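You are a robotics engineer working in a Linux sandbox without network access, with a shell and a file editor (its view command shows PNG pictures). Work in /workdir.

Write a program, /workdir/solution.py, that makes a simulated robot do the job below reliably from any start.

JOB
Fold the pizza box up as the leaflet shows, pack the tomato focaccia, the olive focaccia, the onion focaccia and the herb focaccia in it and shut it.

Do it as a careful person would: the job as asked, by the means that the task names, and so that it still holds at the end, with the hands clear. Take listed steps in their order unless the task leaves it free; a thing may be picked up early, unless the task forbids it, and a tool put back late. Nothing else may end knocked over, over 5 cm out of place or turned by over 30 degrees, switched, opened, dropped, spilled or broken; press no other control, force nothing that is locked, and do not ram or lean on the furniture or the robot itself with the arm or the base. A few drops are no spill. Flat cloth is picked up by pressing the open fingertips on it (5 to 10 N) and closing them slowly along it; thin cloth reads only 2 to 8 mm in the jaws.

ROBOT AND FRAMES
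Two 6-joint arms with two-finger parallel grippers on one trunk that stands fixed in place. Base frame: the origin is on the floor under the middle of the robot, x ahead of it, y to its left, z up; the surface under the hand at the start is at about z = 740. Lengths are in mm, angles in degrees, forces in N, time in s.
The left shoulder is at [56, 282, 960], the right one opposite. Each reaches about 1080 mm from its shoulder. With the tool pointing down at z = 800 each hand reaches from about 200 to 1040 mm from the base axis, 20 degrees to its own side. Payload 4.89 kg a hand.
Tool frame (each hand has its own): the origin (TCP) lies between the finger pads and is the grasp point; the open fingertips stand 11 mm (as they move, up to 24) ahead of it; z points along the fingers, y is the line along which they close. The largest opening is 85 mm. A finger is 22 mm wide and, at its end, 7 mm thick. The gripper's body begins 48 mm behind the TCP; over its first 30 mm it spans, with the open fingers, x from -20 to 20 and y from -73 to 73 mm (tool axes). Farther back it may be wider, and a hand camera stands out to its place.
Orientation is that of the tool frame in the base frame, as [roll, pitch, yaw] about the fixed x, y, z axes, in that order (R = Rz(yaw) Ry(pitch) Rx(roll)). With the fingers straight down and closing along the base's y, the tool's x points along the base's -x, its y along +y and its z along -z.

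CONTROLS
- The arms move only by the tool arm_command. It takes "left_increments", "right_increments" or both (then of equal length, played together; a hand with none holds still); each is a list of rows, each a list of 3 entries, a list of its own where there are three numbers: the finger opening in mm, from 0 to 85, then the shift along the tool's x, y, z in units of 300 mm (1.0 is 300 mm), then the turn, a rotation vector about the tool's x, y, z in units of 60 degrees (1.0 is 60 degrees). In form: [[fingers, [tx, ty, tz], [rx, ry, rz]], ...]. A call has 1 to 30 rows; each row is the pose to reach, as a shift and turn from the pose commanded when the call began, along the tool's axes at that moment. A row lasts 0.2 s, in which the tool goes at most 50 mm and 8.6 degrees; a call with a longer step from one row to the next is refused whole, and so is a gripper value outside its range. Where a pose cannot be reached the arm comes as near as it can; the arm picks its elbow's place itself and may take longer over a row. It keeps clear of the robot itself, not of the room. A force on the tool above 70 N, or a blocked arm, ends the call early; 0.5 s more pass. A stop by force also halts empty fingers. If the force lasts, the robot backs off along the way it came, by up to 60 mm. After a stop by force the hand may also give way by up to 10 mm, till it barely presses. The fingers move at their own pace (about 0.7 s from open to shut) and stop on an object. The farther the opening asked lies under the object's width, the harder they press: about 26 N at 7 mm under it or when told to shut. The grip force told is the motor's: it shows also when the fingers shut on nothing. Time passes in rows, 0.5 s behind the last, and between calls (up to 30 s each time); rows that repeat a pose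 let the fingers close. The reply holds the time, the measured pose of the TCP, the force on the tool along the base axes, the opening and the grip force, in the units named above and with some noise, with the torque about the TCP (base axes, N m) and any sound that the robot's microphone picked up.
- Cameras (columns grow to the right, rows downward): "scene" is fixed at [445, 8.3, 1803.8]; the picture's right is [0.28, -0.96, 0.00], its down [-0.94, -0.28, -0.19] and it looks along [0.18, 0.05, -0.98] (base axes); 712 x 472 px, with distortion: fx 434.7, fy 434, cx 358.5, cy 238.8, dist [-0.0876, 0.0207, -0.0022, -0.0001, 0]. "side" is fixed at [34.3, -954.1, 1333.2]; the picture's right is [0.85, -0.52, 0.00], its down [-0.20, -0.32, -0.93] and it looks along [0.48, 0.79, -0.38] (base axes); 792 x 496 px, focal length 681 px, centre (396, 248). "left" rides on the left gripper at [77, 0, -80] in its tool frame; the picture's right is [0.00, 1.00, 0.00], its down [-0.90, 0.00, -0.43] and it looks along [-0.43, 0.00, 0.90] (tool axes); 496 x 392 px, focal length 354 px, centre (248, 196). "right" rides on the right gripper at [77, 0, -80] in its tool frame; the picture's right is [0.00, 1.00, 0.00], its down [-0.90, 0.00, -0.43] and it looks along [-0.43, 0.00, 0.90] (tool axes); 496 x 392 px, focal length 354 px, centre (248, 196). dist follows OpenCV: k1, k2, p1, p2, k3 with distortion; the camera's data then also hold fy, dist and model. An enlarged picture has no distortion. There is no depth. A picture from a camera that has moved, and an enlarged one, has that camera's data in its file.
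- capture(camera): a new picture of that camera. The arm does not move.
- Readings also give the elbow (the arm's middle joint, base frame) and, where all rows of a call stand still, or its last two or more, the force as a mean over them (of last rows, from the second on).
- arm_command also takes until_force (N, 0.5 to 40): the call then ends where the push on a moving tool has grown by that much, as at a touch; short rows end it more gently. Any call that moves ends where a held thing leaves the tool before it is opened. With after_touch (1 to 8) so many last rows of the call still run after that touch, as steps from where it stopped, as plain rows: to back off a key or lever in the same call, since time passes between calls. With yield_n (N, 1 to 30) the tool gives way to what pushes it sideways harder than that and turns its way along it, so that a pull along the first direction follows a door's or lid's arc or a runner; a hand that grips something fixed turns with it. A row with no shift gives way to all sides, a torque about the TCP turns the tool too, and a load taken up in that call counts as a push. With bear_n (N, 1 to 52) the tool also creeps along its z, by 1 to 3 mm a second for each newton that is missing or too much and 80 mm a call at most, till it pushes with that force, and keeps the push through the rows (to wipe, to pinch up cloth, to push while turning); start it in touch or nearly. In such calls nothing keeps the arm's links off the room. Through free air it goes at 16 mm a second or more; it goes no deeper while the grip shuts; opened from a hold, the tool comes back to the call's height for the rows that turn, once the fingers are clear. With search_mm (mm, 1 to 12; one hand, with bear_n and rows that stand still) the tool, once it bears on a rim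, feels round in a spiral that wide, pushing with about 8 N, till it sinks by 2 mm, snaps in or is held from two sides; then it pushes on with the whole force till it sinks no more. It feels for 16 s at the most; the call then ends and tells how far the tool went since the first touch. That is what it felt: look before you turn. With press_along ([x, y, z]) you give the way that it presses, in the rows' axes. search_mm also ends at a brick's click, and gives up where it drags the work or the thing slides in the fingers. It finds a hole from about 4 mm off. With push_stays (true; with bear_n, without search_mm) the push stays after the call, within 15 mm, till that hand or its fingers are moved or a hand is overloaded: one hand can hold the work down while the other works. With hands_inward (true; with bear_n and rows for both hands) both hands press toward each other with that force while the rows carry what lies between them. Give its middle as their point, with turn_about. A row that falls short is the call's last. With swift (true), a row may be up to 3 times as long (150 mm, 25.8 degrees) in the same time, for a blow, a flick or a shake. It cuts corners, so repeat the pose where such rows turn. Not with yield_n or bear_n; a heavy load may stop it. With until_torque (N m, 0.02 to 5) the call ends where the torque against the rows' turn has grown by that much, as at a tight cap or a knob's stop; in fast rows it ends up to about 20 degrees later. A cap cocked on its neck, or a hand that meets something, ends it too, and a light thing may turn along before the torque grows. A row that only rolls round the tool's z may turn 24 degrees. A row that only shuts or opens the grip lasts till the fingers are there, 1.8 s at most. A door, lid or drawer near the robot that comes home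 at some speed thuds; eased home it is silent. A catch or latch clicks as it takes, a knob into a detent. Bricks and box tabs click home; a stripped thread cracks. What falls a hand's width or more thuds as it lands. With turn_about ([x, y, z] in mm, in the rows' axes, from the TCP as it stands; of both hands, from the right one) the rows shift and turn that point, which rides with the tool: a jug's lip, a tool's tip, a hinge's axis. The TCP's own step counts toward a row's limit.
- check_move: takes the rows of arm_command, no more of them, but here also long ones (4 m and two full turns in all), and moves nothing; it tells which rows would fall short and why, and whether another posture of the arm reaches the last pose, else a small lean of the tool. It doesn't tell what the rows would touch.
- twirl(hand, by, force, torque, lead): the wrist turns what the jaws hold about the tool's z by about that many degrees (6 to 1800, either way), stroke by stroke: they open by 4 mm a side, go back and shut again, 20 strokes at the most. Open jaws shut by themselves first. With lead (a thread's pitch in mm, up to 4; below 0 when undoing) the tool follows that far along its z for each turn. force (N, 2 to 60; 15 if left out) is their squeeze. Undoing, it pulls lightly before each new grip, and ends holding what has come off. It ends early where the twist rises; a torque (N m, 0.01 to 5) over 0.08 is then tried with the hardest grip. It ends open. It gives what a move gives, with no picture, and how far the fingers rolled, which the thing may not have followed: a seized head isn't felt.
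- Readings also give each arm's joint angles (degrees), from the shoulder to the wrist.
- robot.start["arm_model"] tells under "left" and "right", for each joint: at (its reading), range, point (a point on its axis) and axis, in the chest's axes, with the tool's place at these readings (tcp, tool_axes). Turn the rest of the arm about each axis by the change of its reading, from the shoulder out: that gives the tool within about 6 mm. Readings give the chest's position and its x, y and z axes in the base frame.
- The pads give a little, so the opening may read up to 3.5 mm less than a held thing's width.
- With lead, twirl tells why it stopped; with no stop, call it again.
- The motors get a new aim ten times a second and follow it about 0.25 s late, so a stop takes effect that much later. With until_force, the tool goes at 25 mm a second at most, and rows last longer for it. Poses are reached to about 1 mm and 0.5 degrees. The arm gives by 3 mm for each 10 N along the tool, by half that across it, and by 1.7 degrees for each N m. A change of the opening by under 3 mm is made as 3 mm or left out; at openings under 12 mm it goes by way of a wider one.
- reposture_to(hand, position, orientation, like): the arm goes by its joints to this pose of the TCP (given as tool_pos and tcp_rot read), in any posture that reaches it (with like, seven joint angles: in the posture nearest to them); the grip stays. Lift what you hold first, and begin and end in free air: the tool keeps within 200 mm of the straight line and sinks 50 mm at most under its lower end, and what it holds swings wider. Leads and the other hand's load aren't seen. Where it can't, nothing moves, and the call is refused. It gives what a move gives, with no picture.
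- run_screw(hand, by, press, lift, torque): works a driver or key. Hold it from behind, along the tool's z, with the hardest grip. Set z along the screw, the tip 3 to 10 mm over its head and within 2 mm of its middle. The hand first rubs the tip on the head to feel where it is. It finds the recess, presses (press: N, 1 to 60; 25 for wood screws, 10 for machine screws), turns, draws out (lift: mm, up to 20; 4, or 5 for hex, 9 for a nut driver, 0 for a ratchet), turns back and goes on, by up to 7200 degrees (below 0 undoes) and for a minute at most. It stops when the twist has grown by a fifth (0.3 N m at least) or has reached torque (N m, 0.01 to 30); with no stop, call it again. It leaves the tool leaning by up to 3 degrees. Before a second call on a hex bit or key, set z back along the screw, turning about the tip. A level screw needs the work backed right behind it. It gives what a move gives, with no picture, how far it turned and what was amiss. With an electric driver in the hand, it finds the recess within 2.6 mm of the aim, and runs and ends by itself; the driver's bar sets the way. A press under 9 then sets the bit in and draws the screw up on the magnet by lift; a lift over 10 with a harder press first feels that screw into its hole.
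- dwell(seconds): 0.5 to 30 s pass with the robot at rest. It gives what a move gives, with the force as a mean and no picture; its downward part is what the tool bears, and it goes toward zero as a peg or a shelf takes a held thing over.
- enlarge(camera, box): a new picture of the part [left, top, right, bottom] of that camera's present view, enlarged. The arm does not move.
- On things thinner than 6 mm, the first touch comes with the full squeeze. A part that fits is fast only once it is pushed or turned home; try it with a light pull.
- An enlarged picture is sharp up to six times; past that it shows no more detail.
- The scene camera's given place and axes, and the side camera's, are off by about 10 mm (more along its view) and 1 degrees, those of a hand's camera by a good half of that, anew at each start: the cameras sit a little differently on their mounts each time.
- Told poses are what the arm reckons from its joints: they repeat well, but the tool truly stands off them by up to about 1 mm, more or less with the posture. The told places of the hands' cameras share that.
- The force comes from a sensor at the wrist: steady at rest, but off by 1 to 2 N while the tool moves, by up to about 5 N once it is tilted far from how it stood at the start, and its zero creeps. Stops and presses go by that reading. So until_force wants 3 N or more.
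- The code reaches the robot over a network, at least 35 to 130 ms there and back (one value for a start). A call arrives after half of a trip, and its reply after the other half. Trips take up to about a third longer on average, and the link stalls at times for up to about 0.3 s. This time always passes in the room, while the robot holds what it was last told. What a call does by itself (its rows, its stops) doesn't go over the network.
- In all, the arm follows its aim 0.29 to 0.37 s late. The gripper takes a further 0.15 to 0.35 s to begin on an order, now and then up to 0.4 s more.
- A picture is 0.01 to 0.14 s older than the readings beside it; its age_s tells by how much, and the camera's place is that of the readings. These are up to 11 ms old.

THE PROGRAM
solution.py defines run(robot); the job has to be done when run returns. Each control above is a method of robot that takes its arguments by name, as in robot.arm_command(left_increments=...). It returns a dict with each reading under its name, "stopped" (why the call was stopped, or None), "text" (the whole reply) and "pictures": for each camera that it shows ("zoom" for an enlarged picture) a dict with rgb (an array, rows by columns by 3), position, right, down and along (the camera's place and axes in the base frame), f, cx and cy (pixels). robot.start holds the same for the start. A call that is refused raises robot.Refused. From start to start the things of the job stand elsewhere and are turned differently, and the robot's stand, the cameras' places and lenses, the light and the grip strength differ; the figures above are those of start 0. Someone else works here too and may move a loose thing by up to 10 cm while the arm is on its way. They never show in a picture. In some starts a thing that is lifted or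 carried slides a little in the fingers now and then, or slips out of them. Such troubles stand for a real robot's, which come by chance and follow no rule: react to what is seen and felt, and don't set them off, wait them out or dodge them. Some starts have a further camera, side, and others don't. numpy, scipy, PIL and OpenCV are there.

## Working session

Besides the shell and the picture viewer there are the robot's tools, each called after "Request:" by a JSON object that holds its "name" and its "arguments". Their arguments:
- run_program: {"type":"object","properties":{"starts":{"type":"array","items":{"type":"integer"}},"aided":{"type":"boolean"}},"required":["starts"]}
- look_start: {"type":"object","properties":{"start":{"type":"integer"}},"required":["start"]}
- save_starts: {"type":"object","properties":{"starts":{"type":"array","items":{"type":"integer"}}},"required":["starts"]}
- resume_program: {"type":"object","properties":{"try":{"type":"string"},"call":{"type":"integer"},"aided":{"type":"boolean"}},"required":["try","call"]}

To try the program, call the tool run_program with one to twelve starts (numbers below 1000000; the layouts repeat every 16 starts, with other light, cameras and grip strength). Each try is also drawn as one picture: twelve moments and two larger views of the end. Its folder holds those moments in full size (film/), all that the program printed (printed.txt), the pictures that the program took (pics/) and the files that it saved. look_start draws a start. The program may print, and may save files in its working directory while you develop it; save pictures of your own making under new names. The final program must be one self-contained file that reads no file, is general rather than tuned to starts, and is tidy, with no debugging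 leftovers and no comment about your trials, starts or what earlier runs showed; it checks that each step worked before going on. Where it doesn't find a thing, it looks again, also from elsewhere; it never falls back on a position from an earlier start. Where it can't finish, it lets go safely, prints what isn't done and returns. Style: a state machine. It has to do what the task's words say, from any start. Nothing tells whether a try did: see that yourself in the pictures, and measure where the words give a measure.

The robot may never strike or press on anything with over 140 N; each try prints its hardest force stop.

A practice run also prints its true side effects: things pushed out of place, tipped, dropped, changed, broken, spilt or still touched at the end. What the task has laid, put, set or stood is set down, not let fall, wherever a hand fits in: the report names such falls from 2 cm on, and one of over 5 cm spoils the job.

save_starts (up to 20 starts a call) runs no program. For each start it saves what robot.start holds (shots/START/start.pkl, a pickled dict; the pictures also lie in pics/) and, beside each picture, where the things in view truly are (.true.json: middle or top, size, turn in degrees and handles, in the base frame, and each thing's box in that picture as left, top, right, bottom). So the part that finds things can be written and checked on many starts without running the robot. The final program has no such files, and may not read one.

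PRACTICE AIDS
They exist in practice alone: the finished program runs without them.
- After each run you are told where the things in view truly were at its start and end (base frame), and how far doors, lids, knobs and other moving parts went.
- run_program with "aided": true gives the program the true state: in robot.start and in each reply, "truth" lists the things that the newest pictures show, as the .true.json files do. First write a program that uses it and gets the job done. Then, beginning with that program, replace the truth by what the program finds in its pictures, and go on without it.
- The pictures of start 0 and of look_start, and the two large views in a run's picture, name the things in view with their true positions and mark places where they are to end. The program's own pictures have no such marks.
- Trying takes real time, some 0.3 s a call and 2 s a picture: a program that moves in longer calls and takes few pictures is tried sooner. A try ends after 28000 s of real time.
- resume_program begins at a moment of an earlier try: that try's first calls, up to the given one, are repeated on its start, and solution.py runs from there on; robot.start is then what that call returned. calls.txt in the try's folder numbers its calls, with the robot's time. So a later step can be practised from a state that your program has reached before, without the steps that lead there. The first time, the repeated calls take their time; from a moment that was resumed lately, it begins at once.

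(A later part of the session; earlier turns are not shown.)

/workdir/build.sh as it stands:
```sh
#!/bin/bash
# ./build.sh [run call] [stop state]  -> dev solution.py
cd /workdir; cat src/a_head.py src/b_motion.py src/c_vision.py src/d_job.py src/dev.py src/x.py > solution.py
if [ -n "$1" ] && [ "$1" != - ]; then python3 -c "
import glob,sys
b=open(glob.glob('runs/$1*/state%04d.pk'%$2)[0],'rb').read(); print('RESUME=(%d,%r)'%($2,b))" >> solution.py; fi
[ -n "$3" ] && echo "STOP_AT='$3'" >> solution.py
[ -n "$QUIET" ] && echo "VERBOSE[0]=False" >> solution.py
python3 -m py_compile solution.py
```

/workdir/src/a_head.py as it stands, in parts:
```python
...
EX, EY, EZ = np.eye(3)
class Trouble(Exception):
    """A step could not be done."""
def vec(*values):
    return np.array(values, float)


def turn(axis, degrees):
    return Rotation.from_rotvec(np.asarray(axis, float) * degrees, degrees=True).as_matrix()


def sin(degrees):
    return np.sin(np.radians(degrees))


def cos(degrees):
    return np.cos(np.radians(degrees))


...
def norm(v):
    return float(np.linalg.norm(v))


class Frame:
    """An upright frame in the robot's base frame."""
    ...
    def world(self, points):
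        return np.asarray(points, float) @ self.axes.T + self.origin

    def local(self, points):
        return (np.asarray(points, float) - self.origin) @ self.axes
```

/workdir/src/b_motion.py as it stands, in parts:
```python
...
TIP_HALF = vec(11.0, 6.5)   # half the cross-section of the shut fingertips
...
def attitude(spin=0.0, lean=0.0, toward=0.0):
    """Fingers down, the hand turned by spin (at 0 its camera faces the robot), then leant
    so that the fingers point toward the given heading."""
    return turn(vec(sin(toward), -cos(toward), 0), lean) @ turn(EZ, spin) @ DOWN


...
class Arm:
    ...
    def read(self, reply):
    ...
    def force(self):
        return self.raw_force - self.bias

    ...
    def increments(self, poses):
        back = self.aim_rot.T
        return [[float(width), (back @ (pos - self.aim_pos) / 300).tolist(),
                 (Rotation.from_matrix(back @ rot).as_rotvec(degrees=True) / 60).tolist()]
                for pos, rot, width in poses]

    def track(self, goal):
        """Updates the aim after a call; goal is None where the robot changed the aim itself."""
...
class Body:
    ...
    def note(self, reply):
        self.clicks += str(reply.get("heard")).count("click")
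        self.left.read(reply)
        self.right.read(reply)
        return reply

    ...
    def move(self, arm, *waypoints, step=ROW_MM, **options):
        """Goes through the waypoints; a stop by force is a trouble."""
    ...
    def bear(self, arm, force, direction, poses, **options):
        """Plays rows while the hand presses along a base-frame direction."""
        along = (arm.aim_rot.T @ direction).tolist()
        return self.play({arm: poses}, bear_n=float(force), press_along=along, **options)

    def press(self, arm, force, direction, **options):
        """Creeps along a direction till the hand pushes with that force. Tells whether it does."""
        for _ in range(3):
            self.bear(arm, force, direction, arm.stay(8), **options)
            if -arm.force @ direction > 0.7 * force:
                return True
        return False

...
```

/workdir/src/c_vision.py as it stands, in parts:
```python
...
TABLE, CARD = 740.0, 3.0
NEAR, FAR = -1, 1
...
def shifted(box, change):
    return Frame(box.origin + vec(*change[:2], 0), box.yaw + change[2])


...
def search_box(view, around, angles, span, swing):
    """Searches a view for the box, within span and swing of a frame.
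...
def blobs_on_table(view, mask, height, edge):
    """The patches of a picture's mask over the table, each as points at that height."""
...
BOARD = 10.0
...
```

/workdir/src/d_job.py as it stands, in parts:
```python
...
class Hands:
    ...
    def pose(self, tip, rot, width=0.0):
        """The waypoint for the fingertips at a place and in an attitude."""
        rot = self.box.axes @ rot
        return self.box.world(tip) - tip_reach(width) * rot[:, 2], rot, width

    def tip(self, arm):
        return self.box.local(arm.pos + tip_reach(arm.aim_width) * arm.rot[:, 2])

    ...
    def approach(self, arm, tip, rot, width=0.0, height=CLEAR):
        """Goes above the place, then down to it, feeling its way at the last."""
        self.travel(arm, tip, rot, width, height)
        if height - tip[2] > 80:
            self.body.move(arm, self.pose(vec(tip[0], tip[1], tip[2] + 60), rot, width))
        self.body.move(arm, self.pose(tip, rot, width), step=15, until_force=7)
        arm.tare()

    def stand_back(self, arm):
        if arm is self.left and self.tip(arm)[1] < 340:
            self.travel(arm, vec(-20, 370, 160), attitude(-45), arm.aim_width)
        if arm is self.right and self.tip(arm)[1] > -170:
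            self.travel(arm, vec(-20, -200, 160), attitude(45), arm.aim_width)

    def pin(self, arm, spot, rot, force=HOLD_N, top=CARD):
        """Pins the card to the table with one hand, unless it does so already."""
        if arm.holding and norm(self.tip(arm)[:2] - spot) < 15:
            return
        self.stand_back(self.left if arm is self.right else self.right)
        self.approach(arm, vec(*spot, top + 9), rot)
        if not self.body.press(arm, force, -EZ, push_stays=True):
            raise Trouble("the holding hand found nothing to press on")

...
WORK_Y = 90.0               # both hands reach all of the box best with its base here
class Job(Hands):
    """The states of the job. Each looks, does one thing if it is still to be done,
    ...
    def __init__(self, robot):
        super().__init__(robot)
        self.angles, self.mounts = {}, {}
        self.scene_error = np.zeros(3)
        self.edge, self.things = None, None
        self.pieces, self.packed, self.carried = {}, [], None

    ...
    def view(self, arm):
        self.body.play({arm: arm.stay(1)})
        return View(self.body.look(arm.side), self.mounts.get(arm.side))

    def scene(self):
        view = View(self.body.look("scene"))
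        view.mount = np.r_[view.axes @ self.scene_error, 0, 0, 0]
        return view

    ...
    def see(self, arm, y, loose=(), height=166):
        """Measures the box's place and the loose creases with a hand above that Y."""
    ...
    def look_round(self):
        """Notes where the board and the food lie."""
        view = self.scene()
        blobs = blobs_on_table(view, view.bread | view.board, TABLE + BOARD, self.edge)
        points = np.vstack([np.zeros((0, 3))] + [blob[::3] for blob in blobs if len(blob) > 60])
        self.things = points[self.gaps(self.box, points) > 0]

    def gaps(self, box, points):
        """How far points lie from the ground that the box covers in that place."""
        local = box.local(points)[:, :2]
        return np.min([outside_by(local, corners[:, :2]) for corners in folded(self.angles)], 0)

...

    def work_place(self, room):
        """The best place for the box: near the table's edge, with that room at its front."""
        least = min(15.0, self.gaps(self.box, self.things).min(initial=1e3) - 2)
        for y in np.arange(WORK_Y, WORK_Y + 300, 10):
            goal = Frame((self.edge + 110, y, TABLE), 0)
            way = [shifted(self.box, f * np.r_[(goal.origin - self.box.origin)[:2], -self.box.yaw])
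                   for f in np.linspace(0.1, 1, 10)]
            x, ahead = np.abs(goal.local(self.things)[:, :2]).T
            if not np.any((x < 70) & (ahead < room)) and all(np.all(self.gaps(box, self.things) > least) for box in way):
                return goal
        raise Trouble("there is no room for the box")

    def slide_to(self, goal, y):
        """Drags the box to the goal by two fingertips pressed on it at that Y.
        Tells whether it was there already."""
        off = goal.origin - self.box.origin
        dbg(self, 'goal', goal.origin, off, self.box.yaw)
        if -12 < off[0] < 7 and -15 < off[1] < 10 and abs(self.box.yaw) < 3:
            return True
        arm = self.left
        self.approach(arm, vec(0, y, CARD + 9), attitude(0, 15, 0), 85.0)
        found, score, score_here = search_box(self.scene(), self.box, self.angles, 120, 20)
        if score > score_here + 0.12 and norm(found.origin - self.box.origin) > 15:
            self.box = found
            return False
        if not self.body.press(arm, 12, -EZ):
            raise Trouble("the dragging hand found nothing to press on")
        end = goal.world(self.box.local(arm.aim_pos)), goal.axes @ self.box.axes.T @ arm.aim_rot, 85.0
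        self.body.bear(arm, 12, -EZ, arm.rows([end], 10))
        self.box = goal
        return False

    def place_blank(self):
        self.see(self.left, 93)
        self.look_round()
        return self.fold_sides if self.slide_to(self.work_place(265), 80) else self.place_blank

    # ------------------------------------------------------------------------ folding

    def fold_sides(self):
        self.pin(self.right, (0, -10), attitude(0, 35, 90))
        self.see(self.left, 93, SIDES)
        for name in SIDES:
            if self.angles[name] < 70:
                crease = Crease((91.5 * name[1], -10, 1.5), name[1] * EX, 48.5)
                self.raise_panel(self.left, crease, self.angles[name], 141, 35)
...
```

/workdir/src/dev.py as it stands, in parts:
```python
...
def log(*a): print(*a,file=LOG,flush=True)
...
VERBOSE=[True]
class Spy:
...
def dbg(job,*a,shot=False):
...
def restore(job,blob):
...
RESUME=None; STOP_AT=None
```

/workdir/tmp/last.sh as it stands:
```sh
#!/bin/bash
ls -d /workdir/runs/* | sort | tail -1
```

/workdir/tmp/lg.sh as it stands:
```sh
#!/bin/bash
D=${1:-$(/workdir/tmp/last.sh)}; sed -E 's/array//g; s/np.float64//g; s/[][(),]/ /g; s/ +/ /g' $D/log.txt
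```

Request:
{"name": "run_program", "arguments": {"starts": [2], "aided": true}}

```text
start 2: the program ran to its end; ended at 198 s after 131 calls; force stops 0; side effects: pizza carton is still touched; pizza carton back is still touched; picture: runs/032_start2/film.png
truly, at the start (base frame, mm): pizza box middle [837.0, 134.0, 741.0], turned 15.0 degrees; tomato focaccia middle [765.0, -355.0, 760.0], turned -25.0 degrees; pizza box inside top [836.0, 135.0, 743.0], turned 15.0 degrees; olive focaccia middle [795.0, -280.0, 760.0], turned -31.0 degrees; onion focaccia middle [840.0, -214.0, 760.0], turned -25.0 degrees; herb focaccia middle [871.0, -139.0, 760.0], turned -31.0 degrees; pizza box left back ear middle [695.0, 221.0, 741.0], turned to 0.0 degrees (shut 90.0, open 0.0); pizza box left side middle [725.0, 104.0, 741.0], turned to 0.0 degrees (shut 90.0, open 0.0); pizza box back wall middle [806.0, 250.0, 741.0], turned to -0.0 degrees (shut 90.0, open 0.0); pizza box left lid wing middle [674.0, 339.0, 741.0], turned to 0.0 degrees (shut 90.0, open 0.0); pizza box left front ear middle [756.0, -14.0, 741.0], turned to -0.0 degrees (shut 90.0, open 0.0); pizza box lid middle [777.0, 362.0, 741.0], turned to 0.0 degrees (shut 90.0, open 0.0); pizza box front wall middle [867.0, 17.0, 741.0], turned to -0.0 degrees (shut 90.0, open 0.0); focaccia board middle [818.0, -247.0, 745.0], turned -28.0 degrees; pizza box wall top middle [874.0, -10.0, 741.0], turned to -0.0 degrees (shut 90.0, open 0.0); pizza box right back ear middle [918.0, 279.0, 741.0], turned to 0.0 degrees (shut 90.0, open 0.0)
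truly, at the end (base frame, mm): pizza box middle [747.0, 127.0, 741.0], turned 5.0 degrees; tomato focaccia middle [765.0, -355.0, 760.0], turned -25.0 degrees; pizza box inside top [746.0, 129.0, 743.0], turned 5.0 degrees; olive focaccia middle [795.0, -280.0, 760.0], turned -31.0 degrees; onion focaccia middle [840.0, -214.0, 760.0], turned -25.0 degrees; herb focaccia middle [871.0, -139.0, 760.0], turned -31.0 degrees; pizza box back wall middle [735.0, 247.0, 741.0], turned to -0.0 degrees (shut 90.0, open 0.0); pizza box left back ear middle [620.0, 236.0, 742.0], turned to 0.0 degrees (shut 90.0, open 0.0); pizza box right back ear middle [850.0, 257.0, 742.0], turned to 0.0 degrees (shut 90.0, open 0.0); pizza box left side middle [631.0, 116.0, 742.0], turned to 0.0 degrees (shut 90.0, open 0.0); pizza box right side middle [862.0, 138.0, 742.0], turned to 0.0 degrees (shut 90.0, open 0.0); pizza box lid middle [725.0, 362.0, 741.0], turned to 0.0 degrees (shut 90.0, open 0.0); pizza box left lid wing middle [619.0, 355.0, 742.0], turned to 0.0 degrees (shut 90.0, open 0.0); pizza box right lid wing middle [830.0, 375.0, 742.0], turned to 0.0 degrees (shut 90.0, open 0.0); pizza box front wall middle [758.0, 7.0, 742.0], turned to 0.0 degrees (shut 90.0, open 0.0); pizza box wall top middle [761.0, -21.0, 742.0], turned to -0.0 degrees (shut 90.0, open 0.0)
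truly, parts that move: pizza box left back ear turns from 90 (shut) to 0 (open) degrees: 0 at the start, 0 to 0 on the way, 0 at the end; pizza box left side turns from 90 (shut) to 0 (open) degrees: 0 at the start, 0 to 0 on the way, 0 at the end; pizza box back wall turns from 90 (shut) to 0 (open) degrees: -0 at the start, -0 to -0 on the way, -0 at the end; pizza box left lid wing turns from 90 (shut) to 0 (open) degrees: 0 at the start, 0 to 0 on the way, 0 at the end; pizza box left front ear turns from 90 (shut) to 0 (open) degrees: -0 at the start, -0 to -0 on the way, 0 at the end; pizza box lid turns from 90 (shut) to 0 (open) degrees: 0 at the start, 0 to 0 on the way, 0 at the end; pizza box front wall turns from 90 (shut) to 0 (open) degrees: -0 at the start, -0 to -0 on the way, 0 at the end; pizza box wall top turns from 90 (shut) to 0 (open) degrees: -0 at the start, -0 to -0 on the way, -0 at the end
```

```bash
cd /workdir && tmp/lg.sh | cut -c1-200
```

```text
== survey @0 t=0
== calibrate @3 t=4
 cal {'right': -5.8 -3.7 -8.8 0.3 0. 0.1 'left': -2.1 -4.7 -7.1 -0.3 -0.2 0.2 } 838.1 133. 740. 14.7 0.82 837.0 134.0 741.0 15.0
== place_blank @24 t=35
 #27 see1 184 0.72 moved -0.9 -0.1 -0.0 err 0.3 -1.4 -0.3 | 
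 #28 goal 739.7 120. 740. -97.5 -12.6 0. 14.7 | |
== place_blank @35 t=52
 #39 see2 186 0.72 moved 22.1 3.2 8.4 err -0.2 -0.8 0.4 | 
 #40 goal 739.7 120. 740. -22.1 -3.2 0. 8.4 | |
== place_blank @47 t=71
 #51 see3 187 0.72 moved 17.8 3. 8.0 err 0.5 -0. 0.0 | 
 #52 goal 739.7 120. 740. -17.8 -3. 0. 8.0 | |
== place_blank @59 t=89
 #63 see4 182 0.7 moved 16.9 2.8 8.0 err -0.4 -0.2 -0.0 | 
 #64 goal 739.7 120. 740. -16.9 -2.8 0. 8.0 | |
== place_blank @71 t=107
 #75 see5 187 0.72 moved 15.6 2.9 7.9 err 0.3 -0.1 -0.1 | 
 #76 goal 739.7 130. 740. -15.6 7.1 0. 7.9 | |
== place_blank @83 t=125
 #87 see6 179 0.69 moved 10.9 -3.8 6.9 err -0.4 -0.8 -0.1 | 
 #88 goal 739.7 130. 740. -10.9 3.8 0. 6.9 | |
== place_blank @95 t=144
 #99 see7 173 0.67 moved 9.2 -2.2 6.7 err -0. -0.2 -0.3 | 
 #100 goal 739.7 120. 740. -9.2 -7.8 0. 6.7 | |
== place_blank @107 t=162
 #111 see8 184 0.71 moved 9.1 5.6 6.3 err -0.2 -0.4 0.3 | 
 #112 goal 739.7 130. 740. -9.1 4.4 0. 6.3 | |
== place_blank @119 t=180
 #123 see9 172 0.67 moved 6.9 -1.9 5.9 err -0.3 -0.9 -0.1 | 
 #124 goal 739.7 120. 740. -6.9 -8.1 0. 5.9 | |
== place_blank @131 t=198
```

```bash
cd /workdir && cp src/x.py src/x_main.py && cat > src/x.py <<'EOF'
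def run(robot):
    job=Job(Spy(robot)); restore(job,RESUME[1]); arm=job.left; b=job.body; VERBOSE[0]=False
    try:
        job.see(arm,93)
        for force,lean,y,step,dx,dy,dyaw in[(12,15,80,10,15,0,-6),(4,15,80,4,-15,0,-6),(12,0,80,4,15,0,6),(30,0,80,4,-15,0,-6),(30,15,80,10,15,0,6),(6,0,80,10,-15,0,-6)]:
            goal=shifted(job.box,(dx,dy,dyaw)); start=job.box
            job.approach(arm,vec(0,y,CARD+9),attitude(0,lean,0),85.0)
            b.press(arm,force,-EZ); p0,r0=arm.pos,arm.rot
            log('press',force,lean,step,arm.force,job.tip(arm))
            end=goal.world(start.local(arm.aim_pos)),goal.axes@start.axes.T@arm.aim_rot,85.0
            want=end[0]-arm.aim_pos
            rows=arm.rows([end],step)
            r=robot.arm_command(left_increments=arm.increments(rows),bear_n=force,press_along=(arm.aim_rot.T@-EZ).tolist()); b.note(r); arm.track(None)
            log(' want',want,dyaw,'hand',arm.pos-p0,Rotation.from_matrix(arm.rot@r0.T).as_rotvec(degrees=True),'F',arm.force,r['left_ft_torque'])
            job.box=goal; job.see(arm,93)
    except Exception: log(traceback.format_exc()[-700:])
EOF
./build.sh 032 35
```

```text
(no output)
```

Request:
{"name": "resume_program", "arguments": {"try": "032_start2", "call": 35}}

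```text
start 2: the program ran to its end; ended at 166 s after 61 calls; force stops 0; side effects: none; picture: runs/033_start2/film.png
truly, at the start (base frame, mm): pizza box middle [837.0, 134.0, 741.0], turned 15.0 degrees; tomato focaccia middle [765.0, -355.0, 760.0], turned -25.0 degrees; pizza box inside top [836.0, 135.0, 743.0], turned 15.0 degrees; olive focaccia middle [795.0, -280.0, 760.0], turned -31.0 degrees; onion focaccia middle [840.0, -214.0, 760.0], turned -25.0 degrees; herb focaccia middle [871.0, -139.0, 760.0], turned -31.0 degrees; pizza box left back ear middle [695.0, 221.0, 741.0], turned to 0.0 degrees (shut 90.0, open 0.0); pizza box left side middle [725.0, 104.0, 741.0], turned to 0.0 degrees (shut 90.0, open 0.0); pizza box back wall middle [806.0, 250.0, 741.0], turned to -0.0 degrees (shut 90.0, open 0.0); pizza box left lid wing middle [674.0, 339.0, 741.0], turned to 0.0 degrees (shut 90.0, open 0.0); pizza box left front ear middle [756.0, -14.0, 741.0], turned to -0.0 degrees (shut 90.0, open 0.0); pizza box lid middle [777.0, 362.0, 741.0], turned to 0.0 degrees (shut 90.0, open 0.0); pizza box front wall middle [867.0, 17.0, 741.0], turned to -0.0 degrees (shut 90.0, open 0.0); focaccia board middle [818.0, -247.0, 745.0], turned -28.0 degrees; pizza box wall top middle [874.0, -10.0, 741.0], turned to -0.0 degrees (shut 90.0, open 0.0); pizza box right back ear middle [918.0, 279.0, 741.0], turned to 0.0 degrees (shut 90.0, open 0.0)
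truly, at the end (base frame, mm): pizza box middle [775.0, 124.0, 742.0], turned 6.0 degrees; tomato focaccia middle [765.0, -355.0, 760.0], turned -25.0 degrees; pizza box inside top [775.0, 126.0, 743.0], turned 6.0 degrees; olive focaccia middle [795.0, -280.0, 760.0], turned -31.0 degrees; onion focaccia middle [840.0, -214.0, 760.0], turned -25.0 degrees; herb focaccia middle [871.0, -139.0, 760.0], turned -31.0 degrees; pizza box back wall middle [762.0, 245.0, 741.0], turned to -0.0 degrees (shut 90.0, open 0.0); pizza box left back ear middle [647.0, 232.0, 742.0], turned to 0.0 degrees (shut 90.0, open 0.0); pizza box right back ear middle [877.0, 256.0, 742.0], turned to 0.0 degrees (shut 90.0, open 0.0); pizza box lid middle [750.0, 359.0, 741.0], turned to 0.0 degrees (shut 90.0, open 0.0); pizza box left side middle [660.0, 112.0, 742.0], turned to 0.0 degrees (shut 90.0, open 0.0); pizza box right side middle [890.0, 137.0, 742.0], turned to 0.0 degrees (shut 90.0, open 0.0); pizza box left lid wing middle [644.0, 352.0, 742.0], turned to 0.0 degrees (shut 90.0, open 0.0); pizza box right lid wing middle [855.0, 374.0, 742.0], turned to 0.0 degrees (shut 90.0, open 0.0); pizza box front wall middle [787.0, 4.0, 742.0], turned to 0.0 degrees (shut 90.0, open 0.0); pizza box wall top middle [790.0, -23.0, 742.0], turned to -0.0 degrees (shut 90.0, open 0.0)
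truly, parts that move: pizza box left back ear turns from 90 (shut) to 0 (open) degrees: 0 at the start, 0 to 0 on the way, 0 at the end; pizza box left side turns from 90 (shut) to 0 (open) degrees: 0 at the start, 0 to 0 on the way, 0 at the end; pizza box back wall turns from 90 (shut) to 0 (open) degrees: -0 at the start, -0 to -0 on the way, -0 at the end; pizza box left lid wing turns from 90 (shut) to 0 (open) degrees: 0 at the start, 0 to 0 on the way, 0 at the end; pizza box left front ear turns from 90 (shut) to 0 (open) degrees: -0 at the start, -0 to -0 on the way, 0 at the end; pizza box lid turns from 90 (shut) to 0 (open) degrees: 0 at the start, 0 to 0 on the way, 0 at the end; pizza box front wall turns from 90 (shut) to 0 (open) degrees: -0 at the start, -0 to -0 on the way, 0 at the end; pizza box wall top turns from 90 (shut) to 0 (open) degrees: -0 at the start, -0 to -0 on the way, -0 at the end
```

```bash
cd /workdir && tmp/lg.sh | cut -c1-200
```

```text
 #4 see0 191 0.74 moved 22.3 3.3 8.4 | 
press 12 15 10 -3. 0.5 12.3 -0.2 79.6 5. 
 want 23.3 1. 0. -6 hand 22.3 0.5 -0.9 -0.3 0.1 -5.8 F -4.9 -0.8 11. 0.05 0.12 0.13 
 STOP stopped in row 3 left hand : the held thing left the tool; the commanded pose is now the measured one
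 #13 see1 158 0.61 moved 0.5 0.5 3.8 | 
press 4 15 4 -0.6 0.4 3.9 0. 79.8 5.7 
 want -6.7 0.7 0. -6 hand -6.5 0.9 -0.1 -0.1 0.1 -6. F 1.6 -1. 3.5 0.07 0.06 0.02 
 #21 see2 184 0.71 moved 13. 0.5 5.8 | 
press 12 0 4 -4.1 1.5 11.2 -0.2 79.8 2.5 
 want 6.8 -1.3 0. 6 hand 7. -0.7 -0.1 0.3 0. 5.8 F -4.9 2. 11.6 0.08 0.09 -0.06 
 #29 see3 191 0.74 moved -12.5 2.2 -5.7 | 
press 30 0 4 -10.5 1.8 31.3 -0.2 80. 2.1 
 want -6.7 0.4 0. -6 hand -1.7 0.5 -0.7 -0.1 -0.3 -5.1 F 6.7 -0.6 26.2 -0.11 0.07 0.35 
 STOP stopped in row 3 left hand : the held thing left the tool; the commanded pose is now the measured one
 #38 see4 186 0.72 moved 12.9 0.3 5.8 | 
press 30 15 10 -7.9 2.8 29.2 0.2 79.7 4.8 
 want 6.8 -1.3 0. 6 hand 5.6 0.4 -0.9 1. 0.3 6.2 F -12.7 4.6 30.1 0.7 0.51 0.03 
 STOP stopped in row 3 left hand : the held thing left the tool; the commanded pose is now the measured one
 #47 see5 197 0.77 moved -14.3 2.1 -5.9 | 
press 6 0 10 -2.1 0.1 6. -0.2 80.1 2.5 
 want -6.6 0.5 0. -6 hand -5.2 0.6 0.1 -0.1 -0.3 -5.5 F 2.3 -0.8 4.2 -0.03 0.02 0.06 
 #55 see6 185 0.71 moved 13.7 0.2 5.8 | 
```

```bash
cd /workdir && cat > src/x.py <<'EOF'
def run(robot):
    job=Job(Spy(robot)); restore(job,RESUME[1]); arm=job.left; b=job.body; VERBOSE[0]=False
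    try:
        job.see(arm,93)
        for force,lean,y,spin,rad,loops,dyaw in[(8,15,40,0,14,2,-8),(8,0,40,0,14,2,8),(8,15,120,-90,14,2,-8),(4,15,40,0,14,2,8),(16,15,40,0,14,3,-8),(8,15,120,-90,14,1,8)]:
            goal=shifted(job.box,(0,0,dyaw)); start=job.box
            job.approach(arm,vec(0,y,CARD+9),attitude(spin,lean,0),85.0)
            b.press(arm,force,-EZ); p0,r0=arm.pos,arm.rot
            rows=[]
            for f in np.linspace(0,1,10*loops+1)[1:]:
                fr=shifted(start,(rad*(1-cos(360*loops*f)),rad*sin(360*loops*f),dyaw*f))
                rows.append((fr.world(start.local(arm.aim_pos)),fr.axes@start.axes.T@arm.aim_rot,85.0))
            b.bear(arm,force,-EZ,rows)
            log('press',force,lean,y,spin,rad,loops,dyaw,'hand',arm.pos-p0,'F',arm.force)
            job.box=goal; job.see(arm,93)
    except Exception: log(traceback.format_exc()[-700:])
EOF
./build.sh 032 35
```

```text
(no output)
```

Request:
{"name": "resume_program", "arguments": {"try": "032_start2", "call": 35}}

```text
start 2: the program ran to its end; ended at 175 s after 58 calls; force stops 0; side effects: pizza carton back is still touched; picture: runs/034_start2/film.png
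truly, at the start (base frame, mm): pizza box middle [837.0, 134.0, 741.0], turned 15.0 degrees; tomato focaccia middle [765.0, -355.0, 760.0], turned -25.0 degrees; pizza box inside top [836.0, 135.0, 743.0], turned 15.0 degrees; olive focaccia middle [795.0, -280.0, 760.0], turned -31.0 degrees; onion focaccia middle [840.0, -214.0, 760.0], turned -25.0 degrees; herb focaccia middle [871.0, -139.0, 760.0], turned -31.0 degrees; pizza box left back ear middle [695.0, 221.0, 741.0], turned to 0.0 degrees (shut 90.0, open 0.0); pizza box left side middle [725.0, 104.0, 741.0], turned to 0.0 degrees (shut 90.0, open 0.0); pizza box back wall middle [806.0, 250.0, 741.0], turned to -0.0 degrees (shut 90.0, open 0.0); pizza box left lid wing middle [674.0, 339.0, 741.0], turned to 0.0 degrees (shut 90.0, open 0.0); pizza box left front ear middle [756.0, -14.0, 741.0], turned to -0.0 degrees (shut 90.0, open 0.0); pizza box lid middle [777.0, 362.0, 741.0], turned to 0.0 degrees (shut 90.0, open 0.0); pizza box front wall middle [867.0, 17.0, 741.0], turned to -0.0 degrees (shut 90.0, open 0.0); focaccia board middle [818.0, -247.0, 745.0], turned -28.0 degrees; pizza box wall top middle [874.0, -10.0, 741.0], turned to -0.0 degrees (shut 90.0, open 0.0); pizza box right back ear middle [918.0, 279.0, 741.0], turned to 0.0 degrees (shut 90.0, open 0.0)
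truly, at the end (base frame, mm): pizza box middle [796.0, 133.0, 742.0], turned 4.0 degrees; tomato focaccia middle [765.0, -355.0, 760.0], turned -25.0 degrees; pizza box inside top [796.0, 135.0, 743.0], turned 4.0 degrees; olive focaccia middle [795.0, -280.0, 760.0], turned -31.0 degrees; onion focaccia middle [840.0, -214.0, 760.0], turned -25.0 degrees; herb focaccia middle [871.0, -139.0, 760.0], turned -31.0 degrees; pizza box back wall middle [788.0, 253.0, 741.0], turned to -0.0 degrees (shut 90.0, open 0.0); pizza box left back ear middle [673.0, 245.0, 742.0], turned to 0.0 degrees (shut 90.0, open 0.0); pizza box lid middle [780.0, 369.0, 741.0], turned to 0.0 degrees (shut 90.0, open 0.0); pizza box right back ear middle [903.0, 261.0, 742.0], turned to 0.0 degrees (shut 90.0, open 0.0); pizza box left lid wing middle [674.0, 365.0, 742.0], turned to 0.0 degrees (shut 90.0, open 0.0); pizza box right lid wing middle [886.0, 379.0, 742.0], turned to 0.0 degrees (shut 90.0, open 0.0); pizza box left side middle [681.0, 125.0, 742.0], turned to 0.0 degrees (shut 90.0, open 0.0); pizza box right side middle [911.0, 141.0, 742.0], turned to 0.0 degrees (shut 90.0, open 0.0); pizza box lid flap middle [773.0, 479.0, 742.0], turned to 0.0 degrees (shut 90.0, open 0.0); pizza box front wall middle [804.0, 12.0, 742.0], turned to 0.2 degrees (shut 90.0, open 0.0)
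truly, parts that move: pizza box left back ear turns from 90 (shut) to 0 (open) degrees: 0 at the start, 0 to 0 on the way, 0 at the end; pizza box left side turns from 90 (shut) to 0 (open) degrees: 0 at the start, 0 to 0 on the way, 0 at the end; pizza box back wall turns from 90 (shut) to 0 (open) degrees: -0 at the start, -0 to -0 on the way, -0 at the end; pizza box left lid wing turns from 90 (shut) to 0 (open) degrees: 0 at the start, 0 to 0 on the way, 0 at the end; pizza box left front ear turns from 90 (shut) to 0 (open) degrees: -0 at the start, -0 to -0 on the way, 0 at the end; pizza box lid turns from 90 (shut) to 0 (open) degrees: 0 at the start, 0 to 0 on the way, 0 at the end; pizza box front wall turns from 90 (shut) to 0 (open) degrees: -0 at the start, -0 to 0.2 on the way, 0.2 at the end; pizza box wall top turns from 90 (shut) to 0 (open) degrees: -0 at the start, -0 to -0 on the way, -0 at the end
```

```bash
cd /workdir && tmp/lg.sh | cut -c1-200
```

```text
 #4 see0 190 0.74 moved 22.1 3.3 8.4 | 
press 8 15 40 0 14 2 -8 hand 6.1 -0.5 -0.3 F 0.6 -3. 6.9 
 #13 see1 184 0.71 moved 4.7 1.7 4.7 | 
press 8 0 40 0 14 2 8 hand -5. -1.6 -0.1 F 0.9 -2.8 7.6 
 #22 see2 180 0.7 moved 0.6 -2.3 -3.9 | 
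press 8 15 120 -90 14 2 -8 hand 17.5 0.9 -2.8 F 2.6 -2.9 -0.5 
 #33 see3 33 0.13 moved -3.3 0.4 -2.0 | 
 #36 see4 187 0.72 moved 23.9 3.5 4.1 | 
press 4 15 40 0 14 2 8 hand -5.6 -2.7 0.1 F 0.1 -1.7 4.9 
 #45 see5 193 0.74 moved 0.1 3.3 -6.1 | 
press 16 15 40 0 14 3 -8 hand 8.3 -1.9 -0.5 F 4.4 -4. 14.7 
 STOP stopped in row 3 left hand : the held thing left the tool; the commanded pose is now the measured one
 #55 see6 184 0.71 moved 5.7 2.1 4.7 | 
 STOP stopped in row 5 left hand : the force on the tool changed by as much as was asked; the commanded pose now li
t recent call last :
 File "solution.py" line 1310 in run
 job.approach arm vec 0 y CARD+9 attitude spin lean 0 85.0 
 ~~~~~~~~~~~~^^^^^^^^^^^^^^^^^^^^^^^^^^^^^^^^^^^^^^^^^^^^^^^^
 File "solution.py" line 698 in approach
 self.body.move arm self.pose tip rot width step=15 until_force=7 
 ~~~~~~~~~~~~~~^^^^^^^^^^^^^^^^^^^^^^^^^^^^^^^^^^^^^^^^^^^^^^^^^^^^^^^^^
 File "solution.py" line 250 in move
 raise Trouble f"the {arm.side} hand was stopped: {stopped}" 
<run_path>.Trouble: the left hand was stopped: stopped in row 5 left hand : the force on the tool changed by as much as was asked; the commanded pose now lies on the row's line as far along as the too
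```

```bash
cd /workdir && cp src/x_main.py src/x.py && python3 - <<'EOF'
p='src/d_job.py'; s=open(p).read()
a=s.index("    def work_place(self, room):"); b=s.index("    # ------------------------------------------------------------------------ folding")
s=s[:a]+'''    def work_place(self, room):
        """The best place for the box: near the table's edge, with that room at its front."""
        least = min(15.0, self.gaps(self.box, self.things).min(initial=1e3) - 2)
        for y in np.arange(WORK_Y, WORK_Y + 300, 5):
            goal = Frame((self.edge + 110, y, TABLE), 0)
            shares = np.linspace(0.125, 1, 8)
            way = [Frame(self.box.origin + f * (goal.origin - self.box.origin), self.box.yaw) for f in shares]
            way += [Frame(goal.origin, (1 - f) * self.box.yaw) for f in shares]
            x, ahead = np.abs(goal.local(self.things)[:, :2]).T
            if not np.any((x < 70) & (ahead < room)) and all(np.all(self.gaps(box, self.things) > least) for box in way):
                return goal
        raise Trouble("there is no room for the box")

    def was_moved(self):
        """Whether the scene camera shows the box elsewhere than it was last seen."""
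        found, score, score_here = search_box(self.scene(), self.box, self.angles, 120, 20)
        dbg(self, 'moved?', score, score_here, found.origin - self.box.origin)
        if score > score_here + 0.12 and norm(found.origin - self.box.origin) > 15:
            self.box = found
            return True
        return False

    def drag(self, shift, y):
        """Drags the box by two fingertips pressed on it at that Y."""
        arm = self.left
        self.stand_back(self.right)
        self.approach(arm, vec(0, y, CARD + 9), attitude(0, 15, 0), 85.0)
        if self.was_moved():
            return
        if not self.body.press(arm, 12, -EZ):
            raise Trouble("the dragging hand found nothing to press on")
        self.body.bear(arm, 12, -EZ, arm.rows([(arm.aim_pos + shift * (1 + 3 / norm(shift)), arm.aim_rot, 85.0)], 10))
        self.box = Frame(self.box.origin + shift, self.box.yaw)

    def swivel(self):
        """Turns the blank square about a light pin, by pushing on the edge of a wing."""
        arm, pivot, side = self.left, vec(0, -10, 0), NEAR if self.box.yaw > 0 else FAR
        self.pin(self.right, pivot[:2], attitude(0, 35, 90), 7)
        edge = vec((127 + TIP_HALF[0]) * side, 250, 0)
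        self.approach(arm, edge + vec(12 * side, 0, 9), attitude(), height=75)
        way, centre = [self.pose(edge + 12 * side * EX, attitude())], self.box.world(pivot)
        for yaw in np.linspace(self.box.yaw, 0, 5):
            self.box = Frame(centre - turn(EZ, yaw) @ pivot, yaw)
            way.append(self.pose(edge, attitude()))
        self.body.move(arm, *way, self.pose(edge + vec(10 * side, 0, 10), attitude()), step=6)

    def misplaced(self, room):
        """The shift that takes the box to its work place, unless it is about there."""
        self.look_round()
        shift = self.work_place(room).origin - self.box.origin
        dbg(self, 'goal', self.box.origin + shift, shift, self.box.yaw)
        return None if -14 < shift[0] < 7 and -20 < shift[1] < 10 else shift

    def place_blank(self):
        self.see(self.left, 93)
        shift = self.misplaced(265)
        if shift is not None:
            self.drag(shift, 40)
        elif abs(self.box.yaw) > 3:
            self.swivel()
        else:
            return self.fold_sides
        return self.place_blank

'''+s[b:]
s=s.replace('''        self.look_round()
        return self.fold_lid_edges if self.slide_to(self.work_place(135), 150) else self.shift_box
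''','''        shift = self.misplaced(135)
        if shift is None:
            return self.fold_lid_edges
        self.drag(shift, 220)
        return self.shift_box
''')
s=s.replace('''        if arm.holding and norm(self.tip(arm)[:2] - spot) < 15:
            return
        self.stand_back(self.left if arm is self.right else self.right)
        self.approach(arm, vec(*spot, top + 9), rot)
        if not self.body.press(arm, force, -EZ, push_stays=True):
''','''        if not arm.holding or norm(self.tip(arm)[:2] - spot) > 15:
            self.stand_back(self.left if arm is self.right else self.right)
            self.approach(arm, vec(*spot, top + 9), rot)
        if arm.force[2] < 0.7 * force and not self.body.press(arm, force, -EZ, push_stays=True):
''')
s=s.replace('''        view = self.scene()
        blobs = blobs_on_table(view, view.bread | view.board, TABLE + BOARD, self.edge)
        points = np.vstack([np.zeros((0, 3))] + [blob[::3] for blob in blobs if len(blob) > 60])
''','''        view = self.scene()
        blobs = blobs_on_table(view, view.bread | view.board, TABLE + BOARD, self.edge)
        points = np.vstack([self.things] + [blob[::3] for blob in blobs if len(blob) > 60])
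''').replace("self.edge, self.things = None, None","self.edge, self.things = None, np.zeros((0, 3))")
open(p,'w').write(s)
EOF
QUIET=1 ./build.sh - 0 fold_back_ears
```

```text
(no output)
```

Request:
{"name": "run_program", "arguments": {"starts": [2,8,1], "aided": true}}

```text
start 2: the program ran to its end; ended at 326 s after 145 calls; force stops 0; side effects: pizza carton is still touched; picture: runs/035_start2/film.png
truly, at the start (base frame, mm): pizza box middle [837.0, 134.0, 741.0], turned 15.0 degrees; tomato focaccia middle [765.0, -355.0, 760.0], turned -25.0 degrees; pizza box inside top [836.0, 135.0, 743.0], turned 15.0 degrees; olive focaccia middle [795.0, -280.0, 760.0], turned -31.0 degrees; onion focaccia middle [840.0, -214.0, 760.0], turned -25.0 degrees; herb focaccia middle [871.0, -139.0, 760.0], turned -31.0 degrees; pizza box left back ear middle [695.0, 221.0, 741.0], turned to 0.0 degrees (shut 90.0, open 0.0); pizza box left side middle [725.0, 104.0, 741.0], turned to 0.0 degrees (shut 90.0, open 0.0); pizza box back wall middle [806.0, 250.0, 741.0], turned to -0.0 degrees (shut 90.0, open 0.0); pizza box left lid wing middle [674.0, 339.0, 741.0], turned to 0.0 degrees (shut 90.0, open 0.0); pizza box left front ear middle [756.0, -14.0, 741.0], turned to -0.0 degrees (shut 90.0, open 0.0); pizza box lid middle [777.0, 362.0, 741.0], turned to 0.0 degrees (shut 90.0, open 0.0); pizza box front wall middle [867.0, 17.0, 741.0], turned to -0.0 degrees (shut 90.0, open 0.0); focaccia board middle [818.0, -247.0, 745.0], turned -28.0 degrees; pizza box wall top middle [874.0, -10.0, 741.0], turned to -0.0 degrees (shut 90.0, open 0.0); pizza box right back ear middle [918.0, 279.0, 741.0], turned to 0.0 degrees (shut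 90.0, open 0.0)
truly, at the end (base frame, mm): pizza box middle [753.0, 119.0, 741.0], turned 1.0 degrees; tomato focaccia middle [765.0, -355.0, 760.0], turned -25.0 degrees; pizza box inside top [753.0, 120.0, 743.0], turned 1.0 degrees; olive focaccia middle [795.0, -281.0, 760.0], turned -31.0 degrees; onion focaccia middle [840.0, -214.0, 760.0], turned -25.0 degrees; herb focaccia middle [871.0, -139.0, 760.0], turned -31.0 degrees; pizza box front wall middle [756.0, -2.0, 742.0], turned to 0.0 degrees (shut 90.0, open 0.0); pizza box right side middle [848.0, 121.0, 765.0], turned to 81.1 degrees (shut 90.0, open 0.0); pizza box left side middle [654.0, 116.0, 764.0], turned to 71.1 degrees (shut 90.0, open 0.0); pizza box wall top middle [757.0, -29.0, 742.0], turned to 0.0 degrees (shut 90.0, open 0.0); pizza box right front ear middle [852.0, -2.0, 765.0], turned to -1.2 degrees (shut 90.0, open 0.0); pizza box left front ear middle [656.0, -6.0, 764.0], turned to -1.2 degrees (shut 90.0, open 0.0); pizza box back wall middle [751.0, 239.0, 742.0], turned to 0.1 degrees (shut 90.0, open 0.0); pizza box inner wall middle [757.0, -56.0, 742.0], turned to -0.0 degrees (shut 90.0, open 0.0); pizza box right back ear middle [846.0, 241.0, 765.0], turned to -1.2 degrees (shut 90.0, open 0.0); pizza box left back ear middle [651.0, 237.0, 764.0], turned to -1.2 degrees (shut 90.0, open 0.0)
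truly, parts that move: pizza box left back ear turns from 90 (shut) to 0 (open) degrees: 0 at the start, -6.3 to 0.1 on the way, -1.2 at the end; pizza box left side turns from 90 (shut) to 0 (open) degrees: 0 at the start, 0 to 137.5 on the way, 71.1 at the end; pizza box back wall turns from 90 (shut) to 0 (open) degrees: -0 at the start, -0 to 0.3 on the way, 0.1 at the end; pizza box left lid wing turns from 90 (shut) to 0 (open) degrees: 0 at the start, -0.5 to 0 on the way, -0.5 at the end; pizza box left front ear turns from 90 (shut) to 0 (open) degrees: -0 at the start, -6.3 to 0.1 on the way, -1.2 at the end; pizza box lid turns from 90 (shut) to 0 (open) degrees: 0 at the start, -0.2 to 0 on the way, -0.2 at the end; pizza box front wall turns from 90 (shut) to 0 (open) degrees: -0 at the start, -0 to 0.1 on the way, 0 at the end; pizza box wall top turns from 90 (shut) to 0 (open) degrees: -0 at the start, -0 to -0 on the way, 0 at the end

start 8: the program ran to its end; ended at 199 s after 112 calls; force stops 0; side effects: pizza carton is still touched; picture: runs/035_start8/film.png
truly, at the start (base frame, mm): pizza box middle [797.0, -2.0, 741.0], turned -12.0 degrees; tomato focaccia middle [930.0, -487.0, 760.0], turned 18.0 degrees; pizza box inside top [797.0, 0.0, 743.0], turned -12.0 degrees; olive focaccia middle [902.0, -411.0, 760.0], turned 12.0 degrees; onion focaccia middle [889.0, -332.0, 760.0], turned 18.0 degrees; herb focaccia middle [861.0, -257.0, 760.0], turned 12.0 degrees; pizza box left side middle [684.0, 22.0, 741.0], turned to 0.0 degrees (shut 90.0, open 0.0); pizza box left back ear middle [709.0, 140.0, 741.0], turned to 0.0 degrees (shut 90.0, open 0.0); pizza box left front ear middle [658.0, -97.0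, 741.0], turned to -0.0 degrees (shut 90.0, open 0.0); pizza box left lid wing middle [743.0, 255.0, 741.0], turned to 0.0 degrees (shut 90.0, open 0.0); pizza box back wall middle [822.0, 117.0, 741.0], turned to -0.0 degrees (shut 90.0, open 0.0); pizza box front wall middle [772.0, -120.0, 741.0], turned to -0.0 degrees (shut 90.0, open 0.0); pizza box wall top middle [766.0, -146.0, 741.0], turned to -0.0 degrees (shut 90.0, open 0.0); pizza box inner wall middle [761.0, -173.0, 741.0], turned to 0.0 degrees (shut 90.0, open 0.0); pizza box lid middle [846.0, 230.0, 741.0], turned to 0.0 degrees (shut 90.0, open 0.0); pizza box right side middle [910.0, -25.0, 741.0], turned to 0.0 degrees (shut 90.0, open 0.0)
truly, at the end (base frame, mm): pizza box middle [733.0, 90.0, 741.0], turned -1.0 degrees; tomato focaccia middle [930.0, -487.0, 760.0], turned 18.0 degrees; pizza box inside top [733.0, 91.0, 743.0], turned -1.0 degrees; olive focaccia middle [902.0, -411.0, 760.0], turned 12.0 degrees; onion focaccia middle [889.0, -332.0, 760.0], turned 18.0 degrees; herb focaccia middle [861.0, -257.0, 760.0], turned 12.0 degrees; pizza box right side middle [828.0, 88.0, 765.0], turned to 83.0 degrees (shut 90.0, open 0.0); pizza box left side middle [639.0, 92.0, 765.0], turned to 82.9 degrees (shut 90.0, open 0.0); pizza box front wall middle [731.0, -31.0, 742.0], turned to 0.0 degrees (shut 90.0, open 0.0); pizza box wall top middle [730.0, -58.0, 742.0], turned to -0.0 degrees (shut 90.0, open 0.0); pizza box right front ear middle [826.0, -34.0, 765.0], turned to -1.4 degrees (shut 90.0, open 0.0); pizza box left front ear middle [636.0, -31.0, 765.0], turned to -1.0 degrees (shut 90.0, open 0.0); pizza box back wall middle [736.0, 211.0, 741.0], turned to 0.0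 degrees (shut 90.0, open 0.0); pizza box inner wall middle [730.0, -85.0, 742.0], turned to -0.0 degrees (shut 90.0, open 0.0); pizza box right back ear middle [831.0, 208.0, 765.0], turned to -1.4 degrees (shut 90.0, open 0.0); pizza box left back ear middle [641.0, 212.0, 765.0], turned to -1.0 degrees (shut 90.0, open 0.0)
truly, parts that move: pizza box left side turns from 90 (shut) to 0 (open) degrees: 0 at the start, -0.2 to 140.3 on the way, 82.9 at the end; pizza box left back ear turns from 90 (shut) to 0 (open) degrees: 0 at the start, -12 to 0.7 on the way, -1 at the end; pizza box left front ear turns from 90 (shut) to 0 (open) degrees: -0 at the start, -12 to 0.3 on the way, -1 at the end; pizza box left lid wing turns from 90 (shut) to 0 (open) degrees: 0 at the start, 0 to 0 on the way, 0 at the end; pizza box back wall turns from 90 (shut) to 0 (open) degrees: -0 at the start, -0 to -0 on the way, 0 at the end; pizza box front wall turns from 90 (shut) to 0 (open) degrees: -0 at the start, -0 to 0.1 on the way, 0 at the end; pizza box wall top turns from 90 (shut) to 0 (open) degrees: -0 at the start, -0 to -0 on the way, -0 at the end; pizza box inner wall turns from 90 (shut) to 0 (open) degrees: 0 at the start, 0 to 0 on the way, -0 at the end

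start 1: the program ran to its end; ended at 158 s after 85 calls; force stops 0; side effects: pizza carton is still touched; picture: runs/035_start1/film.png
truly, at the start (base frame, mm): pizza box middle [621.0, 51.0, 741.0], turned 12.0 degrees; tomato focaccia middle [831.0, -122.0, 760.0], turned -161.0 degrees; pizza box inside top [621.0, 53.0, 743.0], turned 12.0 degrees; olive focaccia middle [860.0, -196.0, 760.0], turned -167.0 degrees; onion focaccia middle [874.0, -276.0, 760.0], turned -161.0 degrees; herb focaccia middle [903.0, -351.0, 760.0], turned -167.0 degrees; pizza box right back ear middle [710.0, 193.0, 741.0], turned to 0.0 degrees (shut 90.0, open 0.0); pizza box right lid wing middle [676.0, 307.0, 741.0], turned to 0.0 degrees (shut 90.0, open 0.0); pizza box back wall middle [597.0, 169.0, 741.0], turned to -0.0 degrees (shut 90.0, open 0.0); pizza box lid middle [573.0, 283.0, 741.0], turned to 0.0 degrees (shut 90.0, open 0.0); pizza box right side middle [735.0, 75.0, 741.0], turned to 0.0 degrees (shut 90.0, open 0.0); leaflet middle [979.0, 297.0, 873.0], turned -98.0 degrees; pizza box lid flap middle [550.0, 391.0, 741.0], turned to 0.0 degrees (shut 90.0, open 0.0); pizza box left back ear middle [484.0, 145.0, 741.0], turned to 0.0 degrees (shut 90.0, open 0.0); pizza box left lid wing middle [469.0, 264.0, 741.0], turned to 0.0 degrees (shut 90.0, open 0.0); pizza box left side middle [508.0, 28.0, 741.0], turned to 0.0 degrees (shut 90.0, open 0.0)
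truly, at the end (base frame, mm): pizza box middle [600.0, 83.0, 741.0], turned 1.0 degrees; tomato focaccia middle [831.0, -122.0, 760.0], turned -161.0 degrees; pizza box inside top [600.0, 85.0, 743.0], turned 1.0 degrees; olive focaccia middle [860.0, -196.0, 760.0], turned -167.0 degrees; onion focaccia middle [874.0, -276.0, 760.0], turned -161.0 degrees; herb focaccia middle [903.0, -351.0, 760.0], turned -167.0 degrees; pizza box left side middle [505.0, 82.0, 765.0], turned to 81.5 degrees (shut 90.0, open 0.0); pizza box front wall middle [603.0, -37.0, 742.0], turned to 0.0 degrees (shut 90.0, open 0.0); pizza box right side middle [695.0, 85.0, 765.0], turned to 82.4 degrees (shut 90.0, open 0.0); pizza box wall top middle [603.0, -65.0, 742.0], turned to -0.0 degrees (shut 90.0, open 0.0); pizza box left front ear middle [507.0, -41.0, 765.0], turned to -1.1 degrees (shut 90.0, open 0.0); pizza box right front ear middle [698.0, -37.0, 765.0], turned to -1.1 degrees (shut 90.0, open 0.0); pizza box back wall middle [598.0, 204.0, 742.0], turned to 0.1 degrees (shut 90.0, open 0.0); pizza box inner wall middle [604.0, -92.0, 742.0], turned to -0.0 degrees (shut 90.0, open 0.0); pizza box left back ear middle [502.0, 202.0, 765.0], turned to -1.2 degrees (shut 90.0, open 0.0); pizza box right back ear middle [693.0, 205.0, 765.0], turned to -1.1 degrees (shut 90.0, open 0.0)
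truly, parts that move: pizza box right back ear turns from 90 (shut) to 0 (open) degrees: 0 at the start, -9.7 to 0.1 on the way, -1.1 at the end; pizza box right lid wing turns from 90 (shut) to 0 (open) degrees: 0 at the start, 0 to 0 on the way, 0 at the end; pizza box back wall turns from 90 (shut) to 0 (open) degrees: -0 at the start, -0 to 0.3 on the way, 0.1 at the end; pizza box lid turns from 90 (shut) to 0 (open) degrees: 0 at the start, -0.3 to 0 on the way, -0.3 at the end; pizza box right side turns from 90 (shut) to 0 (open) degrees: 0 at the start, 0 to 139.2 on the way, 82.4 at the end; pizza box lid flap turns from 90 (shut) to 0 (open) degrees: 0 at the start, 0 to 0 on the way, 0 at the end; pizza box left back ear turns from 90 (shut) to 0 (open) degrees: 0 at the start, -8.4 to 0.1 on the way, -1.2 at the end; pizza box left lid wing turns from 90 (shut) to 0 (open) degrees: 0 at the start, -0.5 to 0 on the way, -0.5 at the end
```

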